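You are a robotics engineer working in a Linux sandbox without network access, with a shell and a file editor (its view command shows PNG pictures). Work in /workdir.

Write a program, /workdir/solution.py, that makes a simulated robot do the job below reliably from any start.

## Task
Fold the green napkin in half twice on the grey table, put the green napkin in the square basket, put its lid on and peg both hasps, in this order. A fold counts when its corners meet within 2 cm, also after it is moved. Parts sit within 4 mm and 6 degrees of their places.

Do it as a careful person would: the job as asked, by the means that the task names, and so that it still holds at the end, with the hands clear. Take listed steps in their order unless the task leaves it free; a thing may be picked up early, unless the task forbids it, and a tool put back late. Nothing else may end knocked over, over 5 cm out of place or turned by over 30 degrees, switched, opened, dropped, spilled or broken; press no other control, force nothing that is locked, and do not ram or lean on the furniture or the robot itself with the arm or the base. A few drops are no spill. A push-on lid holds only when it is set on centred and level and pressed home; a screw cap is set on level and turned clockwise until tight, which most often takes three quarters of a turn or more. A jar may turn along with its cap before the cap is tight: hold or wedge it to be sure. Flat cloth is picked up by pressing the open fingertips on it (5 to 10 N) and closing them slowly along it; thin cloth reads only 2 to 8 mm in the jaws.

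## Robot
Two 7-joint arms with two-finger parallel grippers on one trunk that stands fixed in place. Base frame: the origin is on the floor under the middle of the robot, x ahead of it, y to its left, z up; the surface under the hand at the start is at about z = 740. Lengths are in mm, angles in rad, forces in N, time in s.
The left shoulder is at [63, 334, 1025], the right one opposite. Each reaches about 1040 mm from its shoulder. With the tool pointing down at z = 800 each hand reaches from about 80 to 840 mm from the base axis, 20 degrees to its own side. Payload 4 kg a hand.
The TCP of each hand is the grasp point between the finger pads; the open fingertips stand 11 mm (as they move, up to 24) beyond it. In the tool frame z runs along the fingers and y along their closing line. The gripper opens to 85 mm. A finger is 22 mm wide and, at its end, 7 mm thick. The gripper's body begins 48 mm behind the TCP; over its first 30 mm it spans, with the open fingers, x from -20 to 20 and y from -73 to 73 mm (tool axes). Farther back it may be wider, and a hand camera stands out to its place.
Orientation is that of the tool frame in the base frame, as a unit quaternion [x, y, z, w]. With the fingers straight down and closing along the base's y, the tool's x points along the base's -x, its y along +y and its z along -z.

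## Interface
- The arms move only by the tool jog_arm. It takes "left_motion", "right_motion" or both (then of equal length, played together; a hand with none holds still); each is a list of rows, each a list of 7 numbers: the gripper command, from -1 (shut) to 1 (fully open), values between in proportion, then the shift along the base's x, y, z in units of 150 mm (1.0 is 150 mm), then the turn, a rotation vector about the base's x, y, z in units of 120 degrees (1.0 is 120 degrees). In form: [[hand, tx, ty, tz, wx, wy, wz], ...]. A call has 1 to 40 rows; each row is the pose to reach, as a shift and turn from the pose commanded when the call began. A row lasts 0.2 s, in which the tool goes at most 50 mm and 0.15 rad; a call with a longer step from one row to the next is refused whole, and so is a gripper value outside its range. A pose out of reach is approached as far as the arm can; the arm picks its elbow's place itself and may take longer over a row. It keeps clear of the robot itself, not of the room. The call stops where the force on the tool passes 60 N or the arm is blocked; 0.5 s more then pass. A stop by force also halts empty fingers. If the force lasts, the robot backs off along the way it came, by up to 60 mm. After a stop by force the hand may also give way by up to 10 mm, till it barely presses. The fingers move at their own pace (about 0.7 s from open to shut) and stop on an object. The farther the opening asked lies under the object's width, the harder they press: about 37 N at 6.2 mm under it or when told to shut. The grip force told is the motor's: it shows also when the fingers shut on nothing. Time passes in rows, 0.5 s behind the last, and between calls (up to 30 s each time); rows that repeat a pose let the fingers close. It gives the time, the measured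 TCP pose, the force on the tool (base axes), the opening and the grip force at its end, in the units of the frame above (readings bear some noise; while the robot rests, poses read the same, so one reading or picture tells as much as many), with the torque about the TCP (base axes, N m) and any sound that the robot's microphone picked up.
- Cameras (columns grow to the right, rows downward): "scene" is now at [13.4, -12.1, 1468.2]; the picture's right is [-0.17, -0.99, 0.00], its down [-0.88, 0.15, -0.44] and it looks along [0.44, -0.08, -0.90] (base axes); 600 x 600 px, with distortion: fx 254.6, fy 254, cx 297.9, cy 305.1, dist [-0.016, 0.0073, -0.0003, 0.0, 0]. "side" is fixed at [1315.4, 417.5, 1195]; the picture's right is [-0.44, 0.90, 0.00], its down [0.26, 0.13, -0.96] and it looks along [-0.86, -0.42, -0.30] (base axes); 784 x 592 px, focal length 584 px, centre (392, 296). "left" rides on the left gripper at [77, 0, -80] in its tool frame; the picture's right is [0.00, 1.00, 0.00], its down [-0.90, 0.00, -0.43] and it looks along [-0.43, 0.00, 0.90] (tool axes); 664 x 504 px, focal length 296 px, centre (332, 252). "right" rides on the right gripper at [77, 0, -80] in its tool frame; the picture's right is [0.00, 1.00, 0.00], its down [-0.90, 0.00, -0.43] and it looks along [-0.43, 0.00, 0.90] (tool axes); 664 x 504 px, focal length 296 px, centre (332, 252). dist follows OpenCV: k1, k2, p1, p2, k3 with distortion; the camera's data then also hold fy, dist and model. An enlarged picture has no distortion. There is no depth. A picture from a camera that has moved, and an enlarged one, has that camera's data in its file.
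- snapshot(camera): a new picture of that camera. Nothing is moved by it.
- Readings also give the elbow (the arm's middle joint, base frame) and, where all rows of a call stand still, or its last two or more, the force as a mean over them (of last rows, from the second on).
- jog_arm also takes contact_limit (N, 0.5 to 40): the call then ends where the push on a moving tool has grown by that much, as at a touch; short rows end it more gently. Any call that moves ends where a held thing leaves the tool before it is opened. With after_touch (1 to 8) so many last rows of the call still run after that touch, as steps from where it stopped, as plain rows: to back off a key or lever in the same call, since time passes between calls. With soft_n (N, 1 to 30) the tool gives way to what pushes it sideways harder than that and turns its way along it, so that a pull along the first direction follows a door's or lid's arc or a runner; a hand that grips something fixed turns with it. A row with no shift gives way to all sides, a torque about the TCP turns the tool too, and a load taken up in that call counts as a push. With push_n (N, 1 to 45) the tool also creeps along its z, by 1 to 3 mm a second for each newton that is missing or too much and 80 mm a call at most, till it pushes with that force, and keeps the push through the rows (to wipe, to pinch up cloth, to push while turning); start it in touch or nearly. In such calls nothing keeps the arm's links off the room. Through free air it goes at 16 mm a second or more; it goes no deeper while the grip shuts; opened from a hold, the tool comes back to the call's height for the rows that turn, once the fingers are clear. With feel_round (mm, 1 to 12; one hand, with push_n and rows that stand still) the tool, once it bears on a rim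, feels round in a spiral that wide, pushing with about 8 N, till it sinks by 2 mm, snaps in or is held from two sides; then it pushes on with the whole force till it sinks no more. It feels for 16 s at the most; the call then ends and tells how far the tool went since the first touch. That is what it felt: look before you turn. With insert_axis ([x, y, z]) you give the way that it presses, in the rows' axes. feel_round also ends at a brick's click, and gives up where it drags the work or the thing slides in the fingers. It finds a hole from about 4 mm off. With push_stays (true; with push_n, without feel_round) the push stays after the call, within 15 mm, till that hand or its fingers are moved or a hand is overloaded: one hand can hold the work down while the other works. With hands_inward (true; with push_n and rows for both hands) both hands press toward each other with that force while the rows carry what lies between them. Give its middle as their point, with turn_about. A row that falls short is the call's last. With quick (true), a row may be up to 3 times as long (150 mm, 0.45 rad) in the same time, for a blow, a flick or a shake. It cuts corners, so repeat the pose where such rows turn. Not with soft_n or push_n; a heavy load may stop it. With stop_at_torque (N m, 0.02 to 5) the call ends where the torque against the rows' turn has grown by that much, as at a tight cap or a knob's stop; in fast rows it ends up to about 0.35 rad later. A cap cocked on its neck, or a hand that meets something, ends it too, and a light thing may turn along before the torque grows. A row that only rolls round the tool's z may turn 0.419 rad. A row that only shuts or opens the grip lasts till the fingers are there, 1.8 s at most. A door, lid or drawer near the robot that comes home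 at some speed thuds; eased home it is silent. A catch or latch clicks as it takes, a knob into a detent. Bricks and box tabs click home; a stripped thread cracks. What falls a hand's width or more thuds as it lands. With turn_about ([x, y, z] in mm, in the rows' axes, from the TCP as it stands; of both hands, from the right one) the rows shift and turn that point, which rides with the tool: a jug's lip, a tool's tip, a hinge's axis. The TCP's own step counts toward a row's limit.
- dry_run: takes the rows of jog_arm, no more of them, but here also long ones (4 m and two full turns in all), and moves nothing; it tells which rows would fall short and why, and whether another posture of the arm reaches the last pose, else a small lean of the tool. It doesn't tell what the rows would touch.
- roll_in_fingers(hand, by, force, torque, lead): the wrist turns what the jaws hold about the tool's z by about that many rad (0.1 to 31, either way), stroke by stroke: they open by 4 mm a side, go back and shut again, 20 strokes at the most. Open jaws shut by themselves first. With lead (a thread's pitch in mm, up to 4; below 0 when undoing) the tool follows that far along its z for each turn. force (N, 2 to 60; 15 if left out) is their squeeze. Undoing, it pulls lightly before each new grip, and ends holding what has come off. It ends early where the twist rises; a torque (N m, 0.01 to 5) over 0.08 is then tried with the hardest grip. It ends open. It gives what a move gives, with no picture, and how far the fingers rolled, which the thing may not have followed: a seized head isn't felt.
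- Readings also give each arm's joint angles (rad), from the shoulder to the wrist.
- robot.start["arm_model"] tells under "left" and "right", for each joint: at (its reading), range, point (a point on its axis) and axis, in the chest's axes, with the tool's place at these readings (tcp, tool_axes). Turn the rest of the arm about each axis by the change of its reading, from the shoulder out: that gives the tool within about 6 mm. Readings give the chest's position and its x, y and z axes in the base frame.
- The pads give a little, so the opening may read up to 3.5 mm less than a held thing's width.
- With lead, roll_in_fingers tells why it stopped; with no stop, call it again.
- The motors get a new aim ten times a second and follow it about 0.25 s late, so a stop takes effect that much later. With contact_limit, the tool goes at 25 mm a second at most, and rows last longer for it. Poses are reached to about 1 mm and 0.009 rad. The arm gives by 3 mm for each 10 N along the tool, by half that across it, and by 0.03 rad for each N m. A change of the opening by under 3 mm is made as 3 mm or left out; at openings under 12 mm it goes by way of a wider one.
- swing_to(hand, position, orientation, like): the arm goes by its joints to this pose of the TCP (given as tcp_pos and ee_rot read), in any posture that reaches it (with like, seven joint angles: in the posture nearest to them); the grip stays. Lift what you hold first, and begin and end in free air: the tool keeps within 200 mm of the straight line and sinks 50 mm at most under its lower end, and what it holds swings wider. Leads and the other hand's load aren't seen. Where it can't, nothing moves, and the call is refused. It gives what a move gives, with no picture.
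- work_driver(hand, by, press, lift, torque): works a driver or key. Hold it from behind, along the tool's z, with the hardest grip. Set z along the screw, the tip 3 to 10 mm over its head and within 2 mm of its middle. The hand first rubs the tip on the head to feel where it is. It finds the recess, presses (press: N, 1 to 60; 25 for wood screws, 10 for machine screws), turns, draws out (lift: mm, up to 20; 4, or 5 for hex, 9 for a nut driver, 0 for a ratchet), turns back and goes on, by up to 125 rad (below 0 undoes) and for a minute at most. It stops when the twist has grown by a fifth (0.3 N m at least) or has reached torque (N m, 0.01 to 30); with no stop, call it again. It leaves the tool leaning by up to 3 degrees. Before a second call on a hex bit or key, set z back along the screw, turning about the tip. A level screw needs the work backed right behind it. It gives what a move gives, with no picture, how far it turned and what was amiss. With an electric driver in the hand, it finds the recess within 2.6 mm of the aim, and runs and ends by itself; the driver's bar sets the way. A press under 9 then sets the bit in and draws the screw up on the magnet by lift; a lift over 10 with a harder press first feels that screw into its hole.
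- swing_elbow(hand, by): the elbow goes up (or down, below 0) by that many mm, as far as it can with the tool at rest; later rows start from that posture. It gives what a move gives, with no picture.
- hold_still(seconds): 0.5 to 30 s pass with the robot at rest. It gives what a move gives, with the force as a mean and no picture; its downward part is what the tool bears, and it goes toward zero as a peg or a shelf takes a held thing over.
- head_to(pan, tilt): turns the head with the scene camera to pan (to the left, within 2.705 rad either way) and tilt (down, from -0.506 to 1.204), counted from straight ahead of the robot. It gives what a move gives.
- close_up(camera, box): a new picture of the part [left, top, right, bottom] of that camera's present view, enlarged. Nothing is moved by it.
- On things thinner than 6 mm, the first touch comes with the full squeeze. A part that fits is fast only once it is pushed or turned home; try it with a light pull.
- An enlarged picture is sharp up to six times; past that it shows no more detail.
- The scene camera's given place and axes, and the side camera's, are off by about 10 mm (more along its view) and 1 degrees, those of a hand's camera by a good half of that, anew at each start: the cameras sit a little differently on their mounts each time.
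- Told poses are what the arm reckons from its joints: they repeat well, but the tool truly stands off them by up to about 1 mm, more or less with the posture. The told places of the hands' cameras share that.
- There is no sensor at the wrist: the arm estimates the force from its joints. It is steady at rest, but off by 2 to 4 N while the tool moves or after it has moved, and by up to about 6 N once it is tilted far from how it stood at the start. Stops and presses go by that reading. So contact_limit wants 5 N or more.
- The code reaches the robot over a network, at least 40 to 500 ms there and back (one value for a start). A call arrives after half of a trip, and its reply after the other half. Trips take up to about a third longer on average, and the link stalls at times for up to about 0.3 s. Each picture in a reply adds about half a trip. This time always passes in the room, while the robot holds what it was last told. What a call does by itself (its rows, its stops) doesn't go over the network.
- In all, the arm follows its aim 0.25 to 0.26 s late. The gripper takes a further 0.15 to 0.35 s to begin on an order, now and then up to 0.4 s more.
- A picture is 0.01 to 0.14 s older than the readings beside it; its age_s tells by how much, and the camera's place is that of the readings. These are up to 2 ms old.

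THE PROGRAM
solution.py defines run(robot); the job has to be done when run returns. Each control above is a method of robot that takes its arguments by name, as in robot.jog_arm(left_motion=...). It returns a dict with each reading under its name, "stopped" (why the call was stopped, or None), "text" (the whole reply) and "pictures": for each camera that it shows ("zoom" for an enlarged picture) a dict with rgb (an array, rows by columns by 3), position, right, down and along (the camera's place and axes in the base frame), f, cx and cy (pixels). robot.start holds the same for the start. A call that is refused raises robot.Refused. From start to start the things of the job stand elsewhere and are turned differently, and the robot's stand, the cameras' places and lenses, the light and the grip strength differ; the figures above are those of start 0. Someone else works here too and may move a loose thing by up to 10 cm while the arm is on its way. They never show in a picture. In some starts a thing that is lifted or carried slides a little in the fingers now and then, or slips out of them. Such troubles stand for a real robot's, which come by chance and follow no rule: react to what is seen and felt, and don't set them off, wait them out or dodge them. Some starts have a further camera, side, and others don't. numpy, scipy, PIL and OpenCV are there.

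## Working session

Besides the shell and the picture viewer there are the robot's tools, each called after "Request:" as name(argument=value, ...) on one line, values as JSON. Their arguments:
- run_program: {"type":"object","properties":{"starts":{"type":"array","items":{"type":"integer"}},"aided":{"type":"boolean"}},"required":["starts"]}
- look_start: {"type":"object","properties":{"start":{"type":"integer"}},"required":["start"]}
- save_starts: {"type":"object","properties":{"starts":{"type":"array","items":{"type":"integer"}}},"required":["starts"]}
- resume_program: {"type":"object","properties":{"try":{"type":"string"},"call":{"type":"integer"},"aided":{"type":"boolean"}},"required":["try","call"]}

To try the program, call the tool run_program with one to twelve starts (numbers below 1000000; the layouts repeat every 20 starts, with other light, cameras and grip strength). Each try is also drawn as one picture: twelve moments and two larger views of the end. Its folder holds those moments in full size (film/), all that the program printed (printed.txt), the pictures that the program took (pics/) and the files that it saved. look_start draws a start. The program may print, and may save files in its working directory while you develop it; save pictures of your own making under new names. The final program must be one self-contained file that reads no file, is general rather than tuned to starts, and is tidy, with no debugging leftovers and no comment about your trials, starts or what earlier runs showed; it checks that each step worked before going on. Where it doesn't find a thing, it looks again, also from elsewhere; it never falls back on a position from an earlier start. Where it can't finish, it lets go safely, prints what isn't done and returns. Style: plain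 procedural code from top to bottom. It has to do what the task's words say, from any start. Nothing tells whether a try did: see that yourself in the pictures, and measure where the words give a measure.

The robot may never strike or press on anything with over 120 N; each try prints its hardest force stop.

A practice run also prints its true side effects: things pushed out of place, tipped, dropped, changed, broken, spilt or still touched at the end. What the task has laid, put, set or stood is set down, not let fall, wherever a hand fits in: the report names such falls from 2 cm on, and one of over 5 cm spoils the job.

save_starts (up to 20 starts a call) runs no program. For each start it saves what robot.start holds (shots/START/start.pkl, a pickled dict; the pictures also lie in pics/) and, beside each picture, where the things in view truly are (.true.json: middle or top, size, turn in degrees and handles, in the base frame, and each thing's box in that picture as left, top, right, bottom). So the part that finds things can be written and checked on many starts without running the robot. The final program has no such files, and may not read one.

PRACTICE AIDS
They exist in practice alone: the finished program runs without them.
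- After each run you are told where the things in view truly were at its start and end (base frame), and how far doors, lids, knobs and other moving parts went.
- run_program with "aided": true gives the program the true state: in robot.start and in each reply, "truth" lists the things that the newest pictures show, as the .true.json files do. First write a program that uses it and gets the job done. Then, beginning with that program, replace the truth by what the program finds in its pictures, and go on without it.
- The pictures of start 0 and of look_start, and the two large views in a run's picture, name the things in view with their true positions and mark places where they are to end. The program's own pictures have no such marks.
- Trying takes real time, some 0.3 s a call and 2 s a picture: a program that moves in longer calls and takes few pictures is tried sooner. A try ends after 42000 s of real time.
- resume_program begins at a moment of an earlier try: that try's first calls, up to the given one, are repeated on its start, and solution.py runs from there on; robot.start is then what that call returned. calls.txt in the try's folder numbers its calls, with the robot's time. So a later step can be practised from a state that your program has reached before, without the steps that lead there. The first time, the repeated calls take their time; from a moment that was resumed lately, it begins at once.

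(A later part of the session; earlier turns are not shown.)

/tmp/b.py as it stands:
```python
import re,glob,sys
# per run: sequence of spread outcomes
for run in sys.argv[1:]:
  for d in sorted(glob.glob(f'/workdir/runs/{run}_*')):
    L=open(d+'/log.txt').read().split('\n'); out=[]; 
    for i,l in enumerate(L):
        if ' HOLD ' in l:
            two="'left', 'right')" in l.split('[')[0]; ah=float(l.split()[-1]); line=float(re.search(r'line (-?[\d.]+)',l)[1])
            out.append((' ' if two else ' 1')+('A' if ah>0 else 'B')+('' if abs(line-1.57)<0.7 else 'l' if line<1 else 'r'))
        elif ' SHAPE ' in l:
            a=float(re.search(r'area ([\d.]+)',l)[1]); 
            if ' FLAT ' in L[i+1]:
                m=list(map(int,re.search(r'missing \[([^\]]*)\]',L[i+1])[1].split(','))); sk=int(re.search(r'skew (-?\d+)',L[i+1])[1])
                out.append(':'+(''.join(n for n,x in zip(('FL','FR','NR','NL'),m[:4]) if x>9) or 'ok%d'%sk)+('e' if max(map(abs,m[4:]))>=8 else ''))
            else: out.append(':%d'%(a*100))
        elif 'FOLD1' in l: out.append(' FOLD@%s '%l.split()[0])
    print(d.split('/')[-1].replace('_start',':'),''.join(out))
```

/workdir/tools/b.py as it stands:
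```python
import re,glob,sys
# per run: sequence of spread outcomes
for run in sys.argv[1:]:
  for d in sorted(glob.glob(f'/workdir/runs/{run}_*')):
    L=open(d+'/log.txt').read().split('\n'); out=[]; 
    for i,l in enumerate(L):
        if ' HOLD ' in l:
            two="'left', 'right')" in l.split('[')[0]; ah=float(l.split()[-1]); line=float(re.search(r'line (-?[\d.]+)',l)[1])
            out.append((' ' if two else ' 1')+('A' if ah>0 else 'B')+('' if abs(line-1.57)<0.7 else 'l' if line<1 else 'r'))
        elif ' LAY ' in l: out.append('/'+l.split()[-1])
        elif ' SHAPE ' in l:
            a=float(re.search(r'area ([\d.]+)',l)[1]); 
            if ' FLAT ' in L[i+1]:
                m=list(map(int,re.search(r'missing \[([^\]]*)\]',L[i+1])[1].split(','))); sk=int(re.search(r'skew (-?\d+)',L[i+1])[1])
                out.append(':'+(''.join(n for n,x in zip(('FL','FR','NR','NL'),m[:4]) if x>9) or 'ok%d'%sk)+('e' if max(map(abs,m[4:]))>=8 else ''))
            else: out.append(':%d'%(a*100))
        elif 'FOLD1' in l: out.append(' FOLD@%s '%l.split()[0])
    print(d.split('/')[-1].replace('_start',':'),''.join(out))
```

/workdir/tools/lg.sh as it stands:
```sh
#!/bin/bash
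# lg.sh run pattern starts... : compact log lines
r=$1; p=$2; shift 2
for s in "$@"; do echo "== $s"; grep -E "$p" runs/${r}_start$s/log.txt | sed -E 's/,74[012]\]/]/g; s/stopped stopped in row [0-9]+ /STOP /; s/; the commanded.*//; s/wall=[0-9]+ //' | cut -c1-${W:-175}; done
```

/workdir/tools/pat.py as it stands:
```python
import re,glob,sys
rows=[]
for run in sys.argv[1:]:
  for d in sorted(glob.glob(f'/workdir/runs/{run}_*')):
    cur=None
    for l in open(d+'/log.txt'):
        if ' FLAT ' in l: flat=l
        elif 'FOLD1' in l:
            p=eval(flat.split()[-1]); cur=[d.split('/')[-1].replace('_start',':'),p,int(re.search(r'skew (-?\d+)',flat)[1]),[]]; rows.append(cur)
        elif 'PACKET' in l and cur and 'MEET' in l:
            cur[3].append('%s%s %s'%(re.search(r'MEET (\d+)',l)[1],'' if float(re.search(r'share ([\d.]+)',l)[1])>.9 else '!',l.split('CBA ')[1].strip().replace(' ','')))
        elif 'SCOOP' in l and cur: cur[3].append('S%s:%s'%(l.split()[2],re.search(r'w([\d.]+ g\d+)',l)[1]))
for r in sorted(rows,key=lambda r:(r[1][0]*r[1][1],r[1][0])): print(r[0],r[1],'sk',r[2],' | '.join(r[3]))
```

Request:
run_program(starts=[112,132,118,111,106,103,100,109,113,107,136,117], aided=true)

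```text
start 112: the program ran to its end; ended at 345 s after 172 calls; force stops 0; side effects: none; picture: runs/073_start112/film.png
truly, at the start (base frame, mm): green napkin middle [551.0, 123.0, 760.0], its own corners [[523.0, 160.0, 741.0], [444.0, 95.0, 741.0], [570.0, -26.0, 741.0], [627.0, 196.0, 741.0]], 31% lying open; grey table top [685.0, -40.0, 740.0], turned -90.0 degrees; square basket top [615.0, -208.0, 745.0], turned -103.0 degrees; plaited basket middle [615.0, -208.0, 770.0], turned -103.0 degrees; plaited lid middle [530.0, 414.0, 759.0], turned 172.0 degrees; basket peg middle [407.0, -184.0, 760.0], turned -91.0 degrees; basket peg middle [406.0, -340.0, 760.0], turned -95.0 degrees; folded blue t-shirt middle [531.0, -505.0, 771.0], turned -89.0 degrees; folded blue t-shirt middle [530.0, -513.0, 750.0], turned -91.0 degrees
truly, at the end (base frame, mm): green napkin middle [621.0, -210.0, 747.0], its own corners [[719.0, -142.0, 752.0], [717.0, -140.0, 748.0], [719.0, -143.0, 748.0], [721.0, -148.0, 748.0]], 26% lying open; grey table top [685.0, -40.0, 740.0], turned -90.0 degrees; square basket top [613.0, -211.0, 745.0], turned -102.0 degrees; plaited basket middle [613.0, -211.0, 770.0], turned -102.0 degrees; plaited lid middle [613.0, -212.0, 811.0], turned 78.0 degrees; basket peg middle [744.0, -240.0, 801.0], turned -109.0 degrees; basket peg middle [481.0, -182.0, 801.0], turned -80.0 degrees; folded blue t-shirt middle [531.0, -505.0, 771.0], turned -89.0 degrees

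start 132: the program ran to its end; ended at 502 s after 250 calls; force stops 0; side effects: none; picture: runs/073_start132/film.png
truly, at the start (base frame, mm): green napkin middle [551.0, 123.0, 760.0], its own corners [[523.0, 160.0, 741.0], [444.0, 95.0, 741.0], [570.0, -26.0, 741.0], [627.0, 197.0, 741.0]], 31% lying open; grey table top [685.0, -40.0, 740.0], turned -90.0 degrees; square basket top [615.0, -208.0, 745.0], turned -102.0 degrees; plaited basket middle [615.0, -208.0, 770.0], turned -102.0 degrees; plaited lid middle [530.0, 414.0, 759.0], turned 172.0 degrees; basket peg middle [407.0, -184.0, 760.0], turned -91.0 degrees; basket peg middle [406.0, -340.0, 760.0], turned -95.0 degrees; folded blue t-shirt middle [531.0, -505.0, 771.0], turned -89.0 degrees
truly, at the end (base frame, mm): green napkin middle [619.0, -207.0, 747.0], its own corners [[713.0, -141.0, 752.0], [713.0, -137.0, 752.0], [717.0, -140.0, 752.0], [717.0, -145.0, 752.0]], 26% lying open; grey table top [685.0, -40.0, 740.0], turned -90.0 degrees; square basket top [611.0, -211.0, 745.0], turned -103.0 degrees; plaited basket middle [611.0, -211.0, 770.0], turned -103.0 degrees; plaited lid middle [611.0, -212.0, 811.0], turned 77.0 degrees; basket peg middle [742.0, -241.0, 801.0], turned -109.0 degrees; basket peg middle [479.0, -181.0, 801.0], turned -82.0 degrees; folded blue t-shirt middle [531.0, -505.0, 771.0], turned -89.0 degrees

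start 118: the program ran to its end; ended at 428 s after 217 calls; force stops 0; side effects: none; picture: runs/073_start118/film.png
truly, at the start (base frame, mm): green napkin middle [563.0, 142.0, 763.0], its own corners [[527.0, 160.0, 741.0], [457.0, 89.0, 741.0], [626.0, 39.0, 741.0], [640.0, 231.0, 741.0]], 29% lying open; grey table top [635.0, -40.0, 740.0], turned -90.0 degrees; square basket top [570.0, -264.0, 745.0], turned -91.0 degrees; plaited basket middle [570.0, -264.0, 770.0], turned -91.0 degrees; plaited lid middle [495.0, 421.0, 759.0], turned -18.0 degrees; basket peg middle [352.0, -168.0, 760.0], turned -112.0 degrees; basket peg middle [322.0, -309.0, 760.0], turned -111.0 degrees; folded blue t-shirt middle [481.0, -505.0, 771.0], turned -89.0 degrees; folded blue t-shirt middle [480.0, -513.0, 750.0], turned -91.0 degrees
truly, at the end (base frame, mm): green napkin middle [580.0, -265.0, 748.0], its own corners [[662.0, -179.0, 755.0], [659.0, -178.0, 749.0], [661.0, -178.0, 749.0], [664.0, -182.0, 746.0]], 26% lying open; grey table top [635.0, -40.0, 740.0], turned -90.0 degrees; square basket top [571.0, -267.0, 745.0], turned -90.0 degrees; plaited basket middle [571.0, -267.0, 770.0], turned -90.0 degrees; plaited lid middle [570.0, -267.0, 811.0], turned -90.0 degrees; basket peg middle [705.0, -268.0, 801.0], turned 98.0 degrees; basket peg middle [436.0, -267.0, 801.0], turned -113.0 degrees; folded blue t-shirt middle [481.0, -505.0, 771.0], turned -89.0 degrees; folded blue t-shirt middle [480.0, -513.0, 750.0], turned -91.0 degrees

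start 111: the program ran to its end; ended at 460 s after 226 calls; force stops 0; side effects: none; picture: runs/073_start111/film.png
truly, at the start (base frame, mm): green napkin middle [510.0, 70.0, 760.0], its own corners [[474.0, 86.0, 741.0], [401.0, 12.0, 741.0], [566.0, -30.0, 746.0], [576.0, 137.0, 741.0]], 26% lying open; grey table top [585.0, -90.0, 740.0], turned -90.0 degrees; square basket top [527.0, -251.0, 745.0], turned 111.0 degrees; plaited basket middle [527.0, -251.0, 770.0], turned 111.0 degrees; plaited lid middle [437.0, 362.0, 759.0], turned 10.0 degrees; basket peg middle [292.0, -243.0, 760.0], turned -120.0 degrees; basket peg middle [286.0, -364.0, 760.0], turned -77.0 degrees; folded blue t-shirt middle [431.0, -555.0, 771.0], turned -89.0 degrees; folded blue t-shirt middle [430.0, -563.0, 750.0], turned -91.0 degrees
truly, at the end (base frame, mm): green napkin middle [535.0, -250.0, 748.0], its own corners [[566.0, -139.0, 752.0], [562.0, -136.0, 752.0], [571.0, -135.0, 752.0], [572.0, -139.0, 751.0]], 26% lying open; grey table top [585.0, -90.0, 740.0], turned -90.0 degrees; square basket top [526.0, -253.0, 745.0], turned 111.0 degrees; plaited basket middle [526.0, -253.0, 770.0], turned 111.0 degrees; plaited lid middle [525.0, -253.0, 811.0], turned 111.0 degrees; basket peg middle [652.0, -206.0, 801.0], turned -129.0 degrees; basket peg middle [399.0, -301.0, 801.0], turned -61.0 degrees; folded blue t-shirt middle [431.0, -555.0, 771.0], turned -89.0 degrees; folded blue t-shirt middle [430.0, -563.0, 750.0], turned -91.0 degrees

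start 106: the program ran to its end; ended at 398 s after 212 calls; force stops 0; side effects: none; picture: runs/073_start106/film.png
truly, at the start (base frame, mm): green napkin middle [450.0, -59.0, 759.0], its own corners [[432.0, -29.0, 741.0], [350.0, -119.0, 741.0], [485.0, -195.0, 741.0], [565.0, 41.0, 741.0]], 35% lying open; grey table top [585.0, -140.0, 740.0], turned -90.0 degrees; square basket top [506.0, -315.0, 745.0], turned -84.0 degrees; plaited basket middle [506.0, -315.0, 770.0], turned -84.0 degrees; plaited lid middle [436.0, 302.0, 759.0], turned 58.0 degrees; basket peg middle [306.0, -303.0, 760.0], turned -115.0 degrees; basket peg middle [287.0, -444.0, 760.0], turned -89.0 degrees; folded blue t-shirt middle [431.0, -605.0, 771.0], turned -89.0 degrees; folded blue t-shirt middle [430.0, -613.0, 750.0], turned -91.0 degrees; small yellow t-shirt middle [793.0, -631.0, 772.0], its own corners (two of the hem, then the upper outer ends) [[714.0, -636.0, 741.0], [786.0, -627.0, 741.0], [842.0, -729.0, 741.0], [738.0, -554.0, 741.0]], the middle of its top edge [877.0, -653.0, 745.0], 20% lying open
truly, at the end (base frame, mm): green napkin middle [510.0, -312.0, 748.0], its own corners [[578.0, -216.0, 751.0], [575.0, -214.0, 748.0], [577.0, -214.0, 747.0], [566.0, -236.0, 747.0]], 26% lying open; grey table top [585.0, -140.0, 740.0], turned -90.0 degrees; square basket top [506.0, -315.0, 745.0], turned -81.0 degrees; plaited basket middle [506.0, -315.0, 770.0], turned -81.0 degrees; plaited lid middle [505.0, -315.0, 811.0], turned 99.0 degrees; basket peg middle [372.0, -336.0, 801.0], turned -122.0 degrees; basket peg middle [639.0, -295.0, 801.0], turned -60.0 degrees
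Stopped: a peg is not in sight. Not done: pegging the hasps.

start 103: the program ran to its end; ended at 594 s after 290 calls; force stops 0; side effects: none; picture: runs/073_start103/film.png
truly, at the start (base frame, mm): green napkin middle [521.0, 63.0, 760.0], its own corners [[479.0, 77.0, 741.0], [425.0, 8.0, 741.0], [584.0, -25.0, 741.0], [581.0, 173.0, 741.0]], 32% lying open; grey table top [585.0, -90.0, 740.0], turned -90.0 degrees; square basket top [500.0, -277.0, 745.0], turned -84.0 degrees; plaited basket middle [500.0, -277.0, 770.0], turned -84.0 degrees; plaited lid middle [429.0, 355.0, 759.0], turned -77.0 degrees; basket peg middle [278.0, -239.0, 760.0], turned -99.0 degrees; basket peg middle [301.0, -356.0, 760.0], turned -96.0 degrees; folded blue t-shirt middle [431.0, -555.0, 771.0], turned -89.0 degrees; folded blue t-shirt middle [430.0, -563.0, 750.0], turned -91.0 degrees
truly, at the end (base frame, mm): green napkin middle [504.0, -276.0, 748.0], its own corners [[579.0, -182.0, 753.0], [573.0, -181.0, 749.0], [573.0, -184.0, 748.0], [579.0, -185.0, 748.0]], 26% lying open; grey table top [585.0, -90.0, 740.0], turned -90.0 degrees; square basket top [499.0, -279.0, 745.0], turned -84.0 degrees; plaited basket middle [499.0, -279.0, 770.0], turned -84.0 degrees; plaited lid middle [498.0, -279.0, 811.0], turned -83.0 degrees; basket peg middle [364.0, -293.0, 801.0], turned -115.0 degrees; basket peg middle [632.0, -264.0, 801.0], turned -69.0 degrees; folded blue t-shirt middle [431.0, -555.0, 771.0], turned -89.0 degrees; folded blue t-shirt middle [430.0, -563.0, 750.0], turned -91.0 degrees

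start 100: the program ran to its end; ended at 367 s after 181 calls; force stops 0; side effects: none; picture: runs/073_start100/film.png
truly, at the start (base frame, mm): green napkin middle [549.0, -29.0, 759.0], its own corners [[519.0, -17.0, 741.0], [460.0, -105.0, 741.0], [591.0, -159.0, 741.0], [664.0, 84.0, 741.0]], 33% lying open; grey table top [635.0, -140.0, 740.0], turned -90.0 degrees; square basket top [550.0, -334.0, 745.0], turned -77.0 degrees; plaited basket middle [550.0, -334.0, 770.0], turned -77.0 degrees; plaited lid middle [472.0, 316.0, 759.0], turned -21.0 degrees; basket peg middle [317.0, -258.0, 760.0], turned -106.0 degrees; basket peg middle [328.0, -425.0, 760.0], turned -88.0 degrees; folded blue t-shirt middle [481.0, -605.0, 771.0], turned -89.0 degrees; folded blue t-shirt middle [480.0, -613.0, 750.0], turned -91.0 degrees
truly, at the end (base frame, mm): green napkin middle [555.0, -336.0, 748.0], its own corners [[617.0, -234.0, 753.0], [613.0, -234.0, 747.0], [617.0, -237.0, 747.0], [607.0, -256.0, 747.0]], 26% lying open; grey table top [635.0, -140.0, 740.0], turned -90.0 degrees; square basket top [550.0, -342.0, 745.0], turned -78.0 degrees; plaited basket middle [550.0, -342.0, 770.0], turned -78.0 degrees; plaited lid middle [550.0, -343.0, 811.0], turned -78.0 degrees; basket peg middle [417.0, -371.0, 801.0], turned -132.0 degrees; basket peg middle [682.0, -314.0, 801.0], turned -73.0 degrees; folded blue t-shirt middle [481.0, -605.0, 771.0], turned -89.0 degrees; folded blue t-shirt middle [480.0, -613.0, 750.0], turned -91.0 degrees

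start 109: the program ran to its end; ended at 493 s after 290 calls; force stops 0; side effects: none; picture: runs/073_start109/film.png
truly, at the start (base frame, mm): green napkin middle [568.0, 9.0, 759.0], its own corners [[525.0, 31.0, 741.0], [459.0, -59.0, 749.0], [600.0, -146.0, 741.0], [663.0, 107.0, 741.0]], 34% lying open; grey table top [635.0, -90.0, 740.0], turned -90.0 degrees; square basket top [577.0, -287.0, 745.0], turned -87.0 degrees; plaited basket middle [577.0, -287.0, 770.0], turned -87.0 degrees; plaited lid middle [487.0, 410.0, 759.0], turned -106.0 degrees; basket peg middle [343.0, -225.0, 760.0], turned -59.0 degrees; basket peg middle [358.0, -392.0, 760.0], turned -69.0 degrees; folded blue t-shirt middle [481.0, -555.0, 771.0], turned -89.0 degrees; folded blue t-shirt middle [480.0, -563.0, 750.0], turned -91.0 degrees
truly, at the end (base frame, mm): green napkin middle [581.0, -289.0, 747.0], its own corners [[657.0, -196.0, 750.0], [652.0, -196.0, 749.0], [655.0, -198.0, 748.0], [658.0, -200.0, 746.0]], 26% lying open; grey table top [635.0, -90.0, 740.0], turned -90.0 degrees; square basket top [575.0, -297.0, 745.0], turned -86.0 degrees; plaited basket middle [575.0, -297.0, 770.0], turned -86.0 degrees; plaited lid middle [574.0, -296.0, 811.0], turned -86.0 degrees; basket peg middle [439.0, -306.0, 801.0], turned -77.0 degrees; basket peg middle [709.0, -287.0, 801.0], turned -58.0 degrees; folded blue t-shirt middle [481.0, -555.0, 771.0], turned -89.0 degrees; folded blue t-shirt middle [480.0, -563.0, 750.0], turned -91.0 degrees

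start 113: the program ran to its end; ended at 431 s after 206 calls; force stops 0; side effects: none; picture: runs/073_start113/film.png
truly, at the start (base frame, mm): green napkin middle [541.0, 16.0, 758.0], its own corners [[506.0, 38.0, 741.0], [433.0, -15.0, 741.0], [618.0, -83.0, 741.0], [617.0, 119.0, 741.0]], 34% lying open; grey table top [635.0, -90.0, 740.0], turned -90.0 degrees; square basket top [584.0, -287.0, 745.0], turned -97.0 degrees; plaited basket middle [584.0, -287.0, 770.0], turned -97.0 degrees; plaited lid middle [496.0, 360.0, 759.0], turned -18.0 degrees; basket peg middle [350.0, -252.0, 760.0], turned -83.0 degrees; basket peg middle [339.0, -385.0, 760.0], turned -94.0 degrees; folded blue t-shirt middle [481.0, -555.0, 771.0], turned -89.0 degrees; folded blue t-shirt middle [480.0, -563.0, 750.0], turned -91.0 degrees
truly, at the end (base frame, mm): green napkin middle [589.0, -288.0, 747.0], its own corners [[675.0, -209.0, 751.0], [675.0, -205.0, 750.0], [674.0, -205.0, 749.0], [676.0, -209.0, 749.0]], 26% lying open; grey table top [635.0, -90.0, 740.0], turned -90.0 degrees; square basket top [582.0, -290.0, 745.0], turned -97.0 degrees; plaited basket middle [582.0, -290.0, 770.0], turned -97.0 degrees; plaited lid middle [582.0, -290.0, 811.0], turned -97.0 degrees; basket peg middle [716.0, -306.0, 801.0], turned -100.0 degrees; basket peg middle [448.0, -275.0, 801.0], turned -77.0 degrees; folded blue t-shirt middle [481.0, -555.0, 771.0], turned -89.0 degrees; folded blue t-shirt middle [480.0, -563.0, 750.0], turned -91.0 degrees

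start 107: the program ran to its end; ended at 450 s after 257 calls; force stops 1, the hardest at 60 N; side effects: none; picture: runs/073_start107/film.png
truly, at the start (base frame, mm): green napkin middle [480.0, -50.0, 759.0], its own corners [[446.0, -35.0, 742.0], [374.0, -96.0, 741.0], [546.0, -135.0, 741.0], [570.0, 68.0, 741.0]], 36% lying open; grey table top [585.0, -190.0, 740.0], turned -90.0 degrees; square basket top [498.0, -365.0, 745.0], turned 178.0 degrees; plaited basket middle [498.0, -365.0, 770.0], turned 178.0 degrees; plaited lid middle [437.0, 277.0, 759.0], turned 145.0 degrees; basket peg middle [310.0, -307.0, 760.0], turned -127.0 degrees; basket peg middle [286.0, -498.0, 760.0], turned -88.0 degrees; folded blue t-shirt middle [431.0, -655.0, 771.0], turned -89.0 degrees; folded blue t-shirt middle [430.0, -663.0, 750.0], turned -91.0 degrees
truly, at the end (base frame, mm): green napkin middle [503.0, -366.0, 747.0], its own corners [[587.0, -284.0, 754.0], [587.0, -278.0, 751.0], [587.0, -284.0, 750.0], [592.0, -287.0, 750.0]], 26% lying open; grey table top [585.0, -190.0, 740.0], turned -90.0 degrees; square basket top [497.0, -367.0, 745.0], turned 178.0 degrees; plaited basket middle [497.0, -367.0, 770.0], turned 178.0 degrees; plaited lid middle [498.0, -366.0, 811.0], turned 178.0 degrees; basket peg middle [330.0, -394.0, 752.0], turned -166.0 degrees; basket peg middle [286.0, -498.0, 760.0], turned -88.0 degrees; folded blue t-shirt middle [431.0, -655.0, 771.0], turned -89.0 degrees; folded blue t-shirt middle [430.0, -663.0, 750.0], turned -91.0 degrees
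Stopped: a peg would not go into its hasp. Not done: pegging the hasps.

start 136: the program ran to its end; ended at 423 s after 208 calls; force stops 0; side effects: napkin peg1 on the floor; picture: runs/073_start136/film.png
truly, at the start (base frame, mm): green napkin middle [529.0, 102.0, 762.0], its own corners [[494.0, 115.0, 741.0], [430.0, 27.0, 762.0], [590.0, -33.0, 741.0], [565.0, 187.0, 741.0]], 31% lying open; grey table top [585.0, 10.0, 740.0], turned -90.0 degrees; square basket top [528.0, -202.0, 745.0], turned -92.0 degrees; plaited basket middle [528.0, -202.0, 770.0], turned -92.0 degrees; plaited lid middle [434.0, 456.0, 759.0], turned 57.0 degrees; basket peg middle [319.0, -142.0, 760.0], turned -115.0 degrees; basket peg middle [279.0, -260.0, 760.0], turned -89.0 degrees; folded blue t-shirt middle [431.0, -455.0, 771.0], turned -89.0 degrees; folded blue t-shirt middle [430.0, -463.0, 750.0], turned -91.0 degrees
truly, at the end (base frame, mm): green napkin middle [533.0, -204.0, 747.0], its own corners [[617.0, -121.0, 754.0], [615.0, -120.0, 751.0], [619.0, -124.0, 751.0], [622.0, -124.0, 746.0]], 26% lying open; grey table top [585.0, 10.0, 740.0], turned -90.0 degrees; square basket top [528.0, -206.0, 745.0], turned -92.0 degrees; plaited basket middle [528.0, -206.0, 770.0], turned -92.0 degrees; plaited lid middle [528.0, -206.0, 811.0], turned 88.0 degrees; basket peg middle [139.0, -652.0, 10.0], turned 48.0 degrees; basket peg middle [393.0, -201.0, 801.0], turned -84.0 degrees
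Stopped: a peg is not in sight. Not done: pegging the hasps.

start 117: the program ran to its end; ended at 384 s after 204 calls; force stops 0; side effects: none; picture: runs/073_start117/film.png
truly, at the start (base frame, mm): green napkin middle [473.0, 129.0, 761.0], its own corners [[438.0, 147.0, 741.0], [388.0, 34.0, 776.0], [543.0, -24.0, 741.0], [532.0, 216.0, 741.0]], 29% lying open; grey table top [535.0, -40.0, 740.0], turned -90.0 degrees; square basket top [477.0, -249.0, 745.0], turned -97.0 degrees; plaited basket middle [477.0, -249.0, 770.0], turned -97.0 degrees; plaited lid middle [398.0, 428.0, 759.0], turned 154.0 degrees; basket peg middle [222.0, -201.0, 760.0], turned -100.0 degrees; basket peg middle [221.0, -326.0, 760.0], turned -103.0 degrees; folded blue t-shirt middle [381.0, -505.0, 771.0], turned -89.0 degrees; folded blue t-shirt middle [380.0, -513.0, 750.0], turned -91.0 degrees
truly, at the end (base frame, mm): green napkin middle [480.0, -251.0, 747.0], its own corners [[559.0, -159.0, 749.0], [559.0, -163.0, 746.0], [558.0, -165.0, 756.0], [554.0, -164.0, 757.0]], 26% lying open; grey table top [535.0, -40.0, 740.0], turned -90.0 degrees; square basket top [473.0, -250.0, 745.0], turned -95.0 degrees; plaited basket middle [473.0, -250.0, 770.0], turned -95.0 degrees; plaited lid middle [473.0, -250.0, 811.0], turned 85.0 degrees; basket peg middle [608.0, -262.0, 801.0], turned -139.0 degrees; basket peg middle [338.0, -239.0, 801.0], turned -61.0 degrees; folded blue t-shirt middle [381.0, -505.0, 771.0], turned -89.0 degrees; folded blue t-shirt middle [380.0, -513.0, 750.0], turned -91.0 degrees
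```

```bash
cd /workdir; python tools/b.py 073; python tools/pat.py 073; W=200 tools/lg.sh 073 "INSIDE|HAULED|LOST" 106 100 112 132 118 111 103 109 113 107 136 117
```

```text
073:100 :28 A:83 Bl:NL A:ok1:ok2 FOLD@196 
073:103 :27 A:91 Bl:NL A:95 B:ok7:ok7 FOLD@236 
073:106 :35 A:80 B:FL Bl:93 A:ok4:ok4 FOLD@218 
073:107 :33 A:88 Bl:NL A:94 B:ok0:ok1 FOLD@213 
073:109 :32 A:86 B:FL Bl:ok1:ok1 FOLD@160 
073:111 :21 A:66 Br:FR Br:FR Bl:FL Bl:NL A:ok4:ok4 FOLD@304 
073:112 :25 A:72 Bl:78 A:ok6 FOLD@189 
073:113 :28 A:91 Br:FR Br:NR A:ok-5 Br:ok0:ok0 FOLD@283 
073:117 :24 A:79 B:ok-12 Br:ok5 FOLD@186 
073:118 :24 A:FL Bl:91 A:NL A:ok4:ok4 FOLD@232 
073:132 :25 A:71 Br:89 Bl:FL Bl:NL A:ok3:ok3 FOLD@258 
073:136 :27 A:66 Br:91 Bl:FL Bl:ok3:ok3 FOLD@251 
073:117 [-15, -15] sk 5 21 [9,2,1][6,-4,9][19,-7,7] | S30:3.8 g8 | 12 [1,4,3][-5,-1,11][0,-2,10]
073:100 [15, 15] sk 2 14 [4,4,1][3,1,2][13,1,5] | S30:3.3 g29 | 26 [16,17,0][13,20,0][16,20,6]
073:103 [15, 15] sk 7 14 [-5,2,0][-2,4,1][9,4,3] | S30:2.8 g29 | 8 [-6,2,0][-4,5,1][0,3,5]
073:106 [15, 15] sk 4 11 [1,8,2][2,-1,2][9,0,4] | S30:5.1 g8 | 25 [15,20,0][13,19,1][16,18,4]
073:107 [15, 15] sk 1 15 [-2,2,1][2,6,1][12,2,5] | S30:3.1 g20 | 10 [-5,3,0][-5,9,1][-5,3,4]
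073:109 [15, 15] sk 1 12 [-2,2,1][-4,3,1][8,1,3] | S30:4.3 g10 | 9 [-4,2,2][-7,5,3][-2,4,4]
073:111 [15, 15] sk 4 8 [5,5,1][0,4,2][7,2,2] | S30:4.4 g11 | 10 [1,3,2][-8,7,1][-5,2,1]
073:112 [15, 15] sk 6 16 [4,7,2][6,3,2][15,4,4] | S30:3.9 g15 | 9 [-2,5,0][-4,7,0][-2,6,4]
073:113 [15, 15] sk 0 15 [1,2,1][4,1,2][14,-4,3] | S30:5.6 g4 | 5 [-2,4,0][-2,4,1][-1,0,2]
073:118 [15, 15] sk 4 13 [1,7,1][2,0,1][11,0,5] | S30:3.5 g20 | 10 [-3,3,3][-5,4,3][-1,3,9]
073:132 [15, 15] sk 3 11 [3,8,1][-2,6,2][7,0,4] | S30:5.2 g5 | 9 [-1,6,0][-5,7,0][-5,4,0]
073:136 [15, 15] sk 3 13 [1,2,3][1,0,4][11,-1,6] | S30:2.8 g28 | 10 [-3,1,5][-7,5,5][-5,3,8]
== 106
 254 HAULED r [514.2,-394.3,791.4] F[-3,0,-1] w4.8 g8 q7 -0.6
 258 INSIDE room -6 lie 0.54 [28,-7] MEET 24/24 D[550,-226,747] CBA [14,20,0] [12,19,1] [16,18,4]
 267 INSIDE room 23 lie 0.02 [3,0] MEET 25/25 D[570,-240,747] CBA [15,20,0] [13,19,1] [16,18,4]
== 100
 235 HAULED r [566.0,-412.2,790.5] F[0,0,1] w2.9 g28 q7 -0.4
 240 INSIDE room -5 lie 0.61 [22,-11] MEET 25/24 D[570,-249,747] CBA [15,16,0] [12,20,0] [15,19,6]
 251 INSIDE room 24 lie 0.03 [2,0] MEET 26/25 D[605,-254,747] CBA [16,17,0] [13,20,0] [16,20,6]
== 112
 232 HAULED r [597.3,-284.5,790.7] F[0,2,0] w3.9 g14 q7 -0.5
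 236 INSIDE room -3 lie 0.52 [24,-18] MEET 8/8 D[699,-122,748] CBA [-2,5,0] [-4,8,0] [-2,7,3]
 246 INSIDE room 23 lie 0.03 [3,-1] MEET 9/9 D[721,-148,748] CBA [-2,5,0] [-4,7,0] [-2,6,4]
== 132
 298 HAULED r [598.9,-284.9,791.2] F[3,1,2] w5.2 g5 q7 -0.5
 303 INSIDE room -5 lie 0.62 [21,-8] MEET 11/10 D[682,-113,760] CBA [-3,4,4] [-7,7,4] [-5,5,5]
 312 INSIDE room 25 lie 0.03 [2,0] MEET 9/9 D[719,-146,752] CBA [-1,6,0] [-5,7,0] [-5,4,0]
== 118
 270 HAULED r [568.9,-343.6,791.6] F[1,-1,-1] w3.5 g20 q7 -0.5
 274 INSIDE room -4 lie 0.49 [27,-13] MEET 10/6 D[637,-164,746] CBA [-3,4,2] [-4,5,3] [0,4,9]
 282 INSIDE room 24 lie 0.02 [2,-1] MEET 10/6 D[660,-182,746] CBA [-3,3,3] [-5,4,3] [-1,3,9]
== 111
 342 HAULED r [554.8,-324.0,790.8] F[0,1,1] w4.4 g10 q7 -0.4
 347 INSIDE room -6 lie 0.65 [19,5] MEET 13/11 D[528,-132,757] CBA [0,0,9] [-9,6,8] [-6,3,9]
 356 INSIDE room 14 lie 0.14 [6,-1] MEET 10/10 D[573,-138,751] CBA [1,3,2] [-8,7,1] [-5,2,1]
== 103
 277 HAULED r [507.7,-355.5,790.8] F[1,1,-1] w2.8 g29 q7 -0.4
 281 INSIDE room -8 lie 0.56 [27,-2] MEET 15/7 D[547,-161,750] CBA [-6,4,0] [-5,4,8] [-2,1,14]
 291 INSIDE room 25 lie 0.02 [2,0] MEET 8/6 D[580,-185,748] CBA [-6,2,0] [-4,5,1] [0,3,5]
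== 109
 197 HAULED r [580.7,-366.9,790.2] F[2,0,-2] w4.3 g10 q7 -0.4
 202 INSIDE room -7 lie 0.54 [26,-9] MEET 9/8 D[630,-179,746] CBA [-3,2,2] [-7,4,3] [-2,5,5]
 211 INSIDE room 23 lie 0.03 [2,-1] MEET 9/8 D[661,-200,746] CBA [-4,2,2] [-7,5,3] [-2,4,4]
== 113
 322 HAULED r [573.4,-365.6,790.9] F[-4,-1,1] w5.1 g3 q7 -0.6
 326 INSIDE room -6 lie 0.62 [20,-2] MEET 13/5 D[638,-184,758] CBA [-3,3,8] [-4,3,12] [-1,0,12]
 335 INSIDE room 20 lie 0.08 [3,-1] MEET 5/4 D[677,-209,749] CBA [-2,4,0] [-2,4,1] [-1,0,2]
== 107
 251 HAULED r [494.1,-442.8,791.3] F[0,2,1] w3.1 g20 q7 -0.4
 255 INSIDE room -5 lie 0.69 [18,-10] MEET 12/9 D[540,-257,751] CBA [-4,3,0] [-6,7,8] [-5,4,7]
 264 INSIDE room 26 lie 0.01 [1,-1] MEET 10/10 D[592,-287,750] CBA [-5,3,0] [-5,9,1] [-5,3,4]
== 136
 291 HAULED r [525.3,-280.4,791.5] F[-2,0,1] w2.8 g29 q7 -0.5
 295 INSIDE room -6 lie 0.62 [21,-13] MEET 11/9 D[580,-98,746] CBA [-4,0,6] [-8,5,6] [-5,3,9]
 305 INSIDE room 25 lie 0.01 [1,-1] MEET 10/9 D[622,-124,746] CBA [-3,1,5] [-7,5,5] [-5,3,8]
== 117
 224 HAULED r [467.8,-329.3,791.5] F[0,1,1] w3.8 g9 q7 -0.6
 228 INSIDE room -1 lie 0.57 [25,-10] MEET 16/7 D[542,-148,746] CBA [-2,1,12] [-7,-2,14] [-2,-1,16]
 238 INSIDE room 13 lie 0.16 [5,-4] MEET 12/8 D[563,-168,746] CBA [1,4,3] [-5,-1,11] [0,-2,10]
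```

```bash
cd /workdir; for s in 106 136 107; do echo == $s; sed -n '/DONE putting the lid/,$p' runs/073_start$s/log.txt | sed -E 's/wall=[0-9]+ //; s/; the commanded.*//' | cut -c1-190 | head -42; done
```

```text
== 106
 315 DONE putting the lid on t=315
 316 LOCATE lid 804.0 [505.0,-318.1] 7.1 side 237.6 seen 0.97 T [506,-317,811] 7/0
 316 EMPTY [[371.1,-334.9],[639.0,-301.3]] heads [[314.3,-429.7],[327.5,-306.1]] T [306,-303,760] -25/0 [287,-444,760] 1/0
 318 PEGS [[286,-444],[305,-304]] T [306,-303,760] -25/0 [287,-444,760] 1/0
 320 PEG [304.8,-303.7,772.0] shank [0,0] cam [327,-304,1004] T [306,-303,760] -25/0 [287,-444,760] 1/0
 326 peg r [306.6,-303.7,787.0] F[-2,1,-1] w22.5 g35 q7 -0.7
 328 ## overhole p46 85.2/22.5 T [371,-335,834] -34/1 [287,-444,760] 1/0
 330 stopped stopped in row 1 (right hand): the force on the tool changed by as much as was asked
 330 touch 12.3 r [372.7,-335.0,844.1] F[-2,1,0] w22.5 g36 q7 -0.5
 350 stopped stopped in row 1 (right hand): the force on the tool changed by as much as was asked
 350 felt -1.3 r [373.6,-336.2,830.5] F[-2,0,1] w22.5 g36 q7 -0.5
 353 LOCATE lid 804.0 [504.5,-315.8] 9.0 side 237.8 seen 0.99 T [505,-315,811] 9/0
 353 EMPTY [[637.8,-294.7]] heads [[370.8,-336.4],[313.8,-429.6]] T [372,-336,801] -32/0 [287,-444,760] 1/0
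 355 PEGS [[287,-444]] T [372,-336,801] -32/0 [287,-444,760] 1/0
 356 PEG [286.4,-443.7,772.0] shank [0,0] cam [303,-455,1006] T [372,-336,801] -32/0 [287,-444,760] 1/0
 361 peg r [288.1,-444.6,787.2] F[-3,-1,2] w22.8 g36 q7 -0.6
 365 ## overhole p50 85.2/22.8 T [372,-336,801] -32/0 [639,-295,833] 27/0
 367 stopped stopped in row 1 (right hand): the force on the tool changed by as much as was asked
 367 touch -1.3 r [640.5,-294.8,830.3] F[-2,-2,2] w22.8 g35 q7 -0.4
 371 LOCATE lid 804.0 [504.2,-315.5] 9.1 side 237.5 seen 1.00 T [505,-315,811] 9/0
 371 EMPTY [[637.5,-294.1]] heads [[371.0,-336.1]] T [372,-336,801] -32/0 [639,-295,801] 30/0
 395 FAILED a peg is not in sight
== 136
 356 DONE putting the lid on t=356
 357 LOCATE lid 804.0 [528.3,-206.1] -1.6 side 238.2 seen 1.00 T [528,-206,811] -2/0
 357 EMPTY [[393.4,-202.2],[663.2,-209.9]] heads [[342.9,-149.2]] T [319,-142,760] -25/0 [279,-260,760] 1/0
 360 PEGS [[320,-143],[280,-261]] T [319,-142,760] -25/0 [279,-260,760] 1/0
 362 PEG [279.5,-261.1,772.0] shank [0,0] cam [297,-251,1011] T [319,-142,760] -25/0 [279,-260,760] 1/0
 368 peg r [281.2,-260.5,786.3] F[-1,0,2] w23.1 g28 q7 0.0
 370 ## overhole p46 85.0/23.1 T [319,-142,760] -25/0 [393,-202,835] 1/2
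 372 stopped stopped in row 1 (right hand): the force on the tool changed by as much as was asked
 372 touch -0.9 r [394.2,-201.8,830.6] F[0,-2,3] w22.8 g29 q7 -0.0
 376 LOCATE lid 804.0 [528.2,-206.9] -1.4 side 238.4 seen 1.00 T [528,-206,811] -2/0
 376 EMPTY [[663.1,-210.2]] heads [[393.4,-202.2],[342.5,-149.4]] T [319,-142,760] -25/0 [393,-201,801] 6/0
 378 PEGS [[319,-143]] T [319,-142,760] -25/0 [393,-201,801] 6/0
 380 PEG [320.1,-142.5,772.0] shank [0,0] cam [319,-139,1022] T [319,-142,760] -25/0 [393,-201,801] 6/0
 386 peg r [320.1,-142.4,787.1] F[-1,-1,1] w0.0 g23 q7 0.1
 390 LOCATE lid 804.0 [528.3,-207.2] -1.5 side 238.2 seen 1.00 T [528,-206,811] -2/0
 390 EMPTY [[663.3,-210.6]] heads [[393.3,-201.8]] T [139,-652,10] -42/79 [393,-201,801] 6/0
 419 FAILED a peg is not in sight
== 107
 317 DONE putting the lid on t=317
 318 LOCATE lid 804.0 [497.5,-365.8] 87.9 side 237.6 seen 1.00 T [498,-366,811] 88/0
 318 EMPTY [[492.6,-500.7],[502.4,-230.9]] heads [[310.0,-483.4],[331.1,-313.9]] T [310,-307,760] -37/0 [286,-498,760] 2/0
 320 PEGS [[286,-498],[310,-307]] T [310,-307,760] -37/0 [286,-498,760] 2/0
 321 PEG [310.1,-307.1,772.0] shank [0,0] cam [324,-303,1016] T [310,-307,760] -37/0 [286,-498,760] 2/0
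 327 peg r [312.6,-307.2,787.1] F[1,-2,1] w0.0 g15 q7 -0.4
 331 LOCATE lid 804.0 [497.6,-365.4] 87.9 side 237.6 seen 1.00 T [498,-366,811] 88/0
 331 EMPTY [[492.7,-500.3],[502.6,-230.5]] heads [[355.1,-380.9],[310.3,-482.8]] T [330,-394,752] -76/90 [286,-498,760] 2/0
 333 PEGS [[326,-383],[286,-498]] T [330,-394,752] -76/90 [286,-498,760] 2/0
 335 PEG [327.5,-383.8,751.5] shank [6,-27] cam [337,-382,1018] T [330,-394,752] -76/90 [286,-498,760] 2/0
 340 stopped stopped in row 1 (right hand): the force on the tool changed by as much as was asked
 344 LOCATE lid 804.0 [497.6,-365.6] 87.9 side 237.7 seen 1.00 T [498,-366,811] 88/0
 344 EMPTY [[492.6,-500.5],[502.6,-230.6]] heads [[354.4,-380.7],[309.8,-483.0]] T [330,-394,752] -76/90 [286,-498,760] 2/0
 346 PEGS [[326,-383],[286,-497]] T [330,-394,752] -76/90 [286,-498,760] 2/0
 348 PEG [326.7,-384.2,751.5] shank [7,-27] cam [337,-382,1017] T [330,-394,752] -76/90 [286,-498,760] 2/0
 353 stopped stopped in row 1 (right hand): the force on the tool changed by as much as was asked
 358 LOCATE lid 804.0 [497.6,-365.6] 87.9 side 237.8 seen 1.00 T [498,-366,811] 88/0
 358 EMPTY [[492.7,-500.5],[502.5,-230.7]] heads [[355.4,-380.7],[310.2,-483.0]] T [330,-394,752] -76/90 [286,-498,760] 2/0
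 360 PEGS [[326,-383],[286,-498]] T [330,-394,752] -76/90 [286,-498,760] 2/0
 361 PEG [327.7,-383.7,751.5] shank [6,-27] cam [337,-384,1017] T [330,-394,752] -76/90 [286,-498,760] 2/0
 366 stopped stopped in row 1 (right hand): the force on the tool passed its limit at 60 N (the readings are from after the stop); th
 370 LOCATE lid 804.0 [497.7,-365.9] 87.9 side 237.8 seen 1.00 T [498,-366,811] 88/0
 370 EMPTY [[492.7,-500.8],[502.6,-231.0]] heads [[354.7,-381.2],[310.3,-483.3]] T [330,-394,752] -76/90 [286,-498,760] 2/0
 372 PEGS [[326,-383],[286,-497]] T [330,-394,752] -76/90 [286,-498,760] 2/0
 374 PEG [327.7,-383.6,751.5] shank [6,-27] cam [338,-383,1017] T [330,-394,752] -76/90 [286,-498,760] 2/0
 379 stopped stopped in row 1 (right hand): the force on the tool changed by as much as was asked
 383 LOCATE lid 804.0 [497.7,-365.7] 87.9 side 237.7 seen 1.00 T [498,-366,811] 88/0
 383 EMPTY [[492.7,-500.6],[502.7,-230.8]] heads [[354.8,-380.7],[309.9,-483.3]] T [330,-394,752] -76/90 [286,-498,760] 2/0
 386 PEGS [[326,-383],[286,-498]] T [330,-394,752] -76/90 [286,-498,760] 2/0
 388 PEG [327.5,-383.7,751.5] shank [6,-27] cam [337,-383,1017] T [330,-394,752] -76/90 [286,-498,760] 2/0
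 392 stopped stopped in row 1 (right hand): the force on the tool changed by as much as was asked
 396 LOCATE lid 804.0 [497.7,-365.6] 87.9 side 237.6 seen 1.00 T [498,-366,811] 88/0
 396 EMPTY [[492.7,-500.5],[502.7,-230.7]] heads [[354.9,-381.3],[309.7,-483.3]] T [330,-394,752] -76/90 [286,-498,760] 2/0
 399 PEGS [[326,-383],[286,-498]] T [330,-394,752] -76/90 [286,-498,760] 2/0
 400 PEG [327.6,-383.8,751.5] shank [6,-27] cam [337,-383,1016] T [330,-394,752] -76/90 [286,-498,760] 2/0
 405 stopped stopped in row 1 (right hand): the force on the tool changed by as much as was asked
 409 LOCATE lid 804.0 [497.7,-365.6] 87.9 side 237.7 seen 1.00 T [498,-366,811] 88/0
 409 EMPTY [[492.7,-500.5],[502.7,-230.7]] heads [[354.9,-380.8],[309.9,-483.0]] T [330,-394,752] -76/90 [286,-498,760] 2/0
 411 PEGS [[326,-383],[286,-497]] T [330,-394,752] -76/90 [286,-498,760] 2/0
 413 PEG [327.0,-384.0,751.5] shank [7,-27] cam [338,-383,1016] T [330,-394,752] -76/90 [286,-498,760] 2/0
 418 stopped stopped in row 1 (right hand): the force on the tool changed by as much as was asked
 422 LOCATE lid 804.0 [497.5,-365.8] 87.9 side 237.6 seen 1.00 T [498,-366,811] 88/0
```

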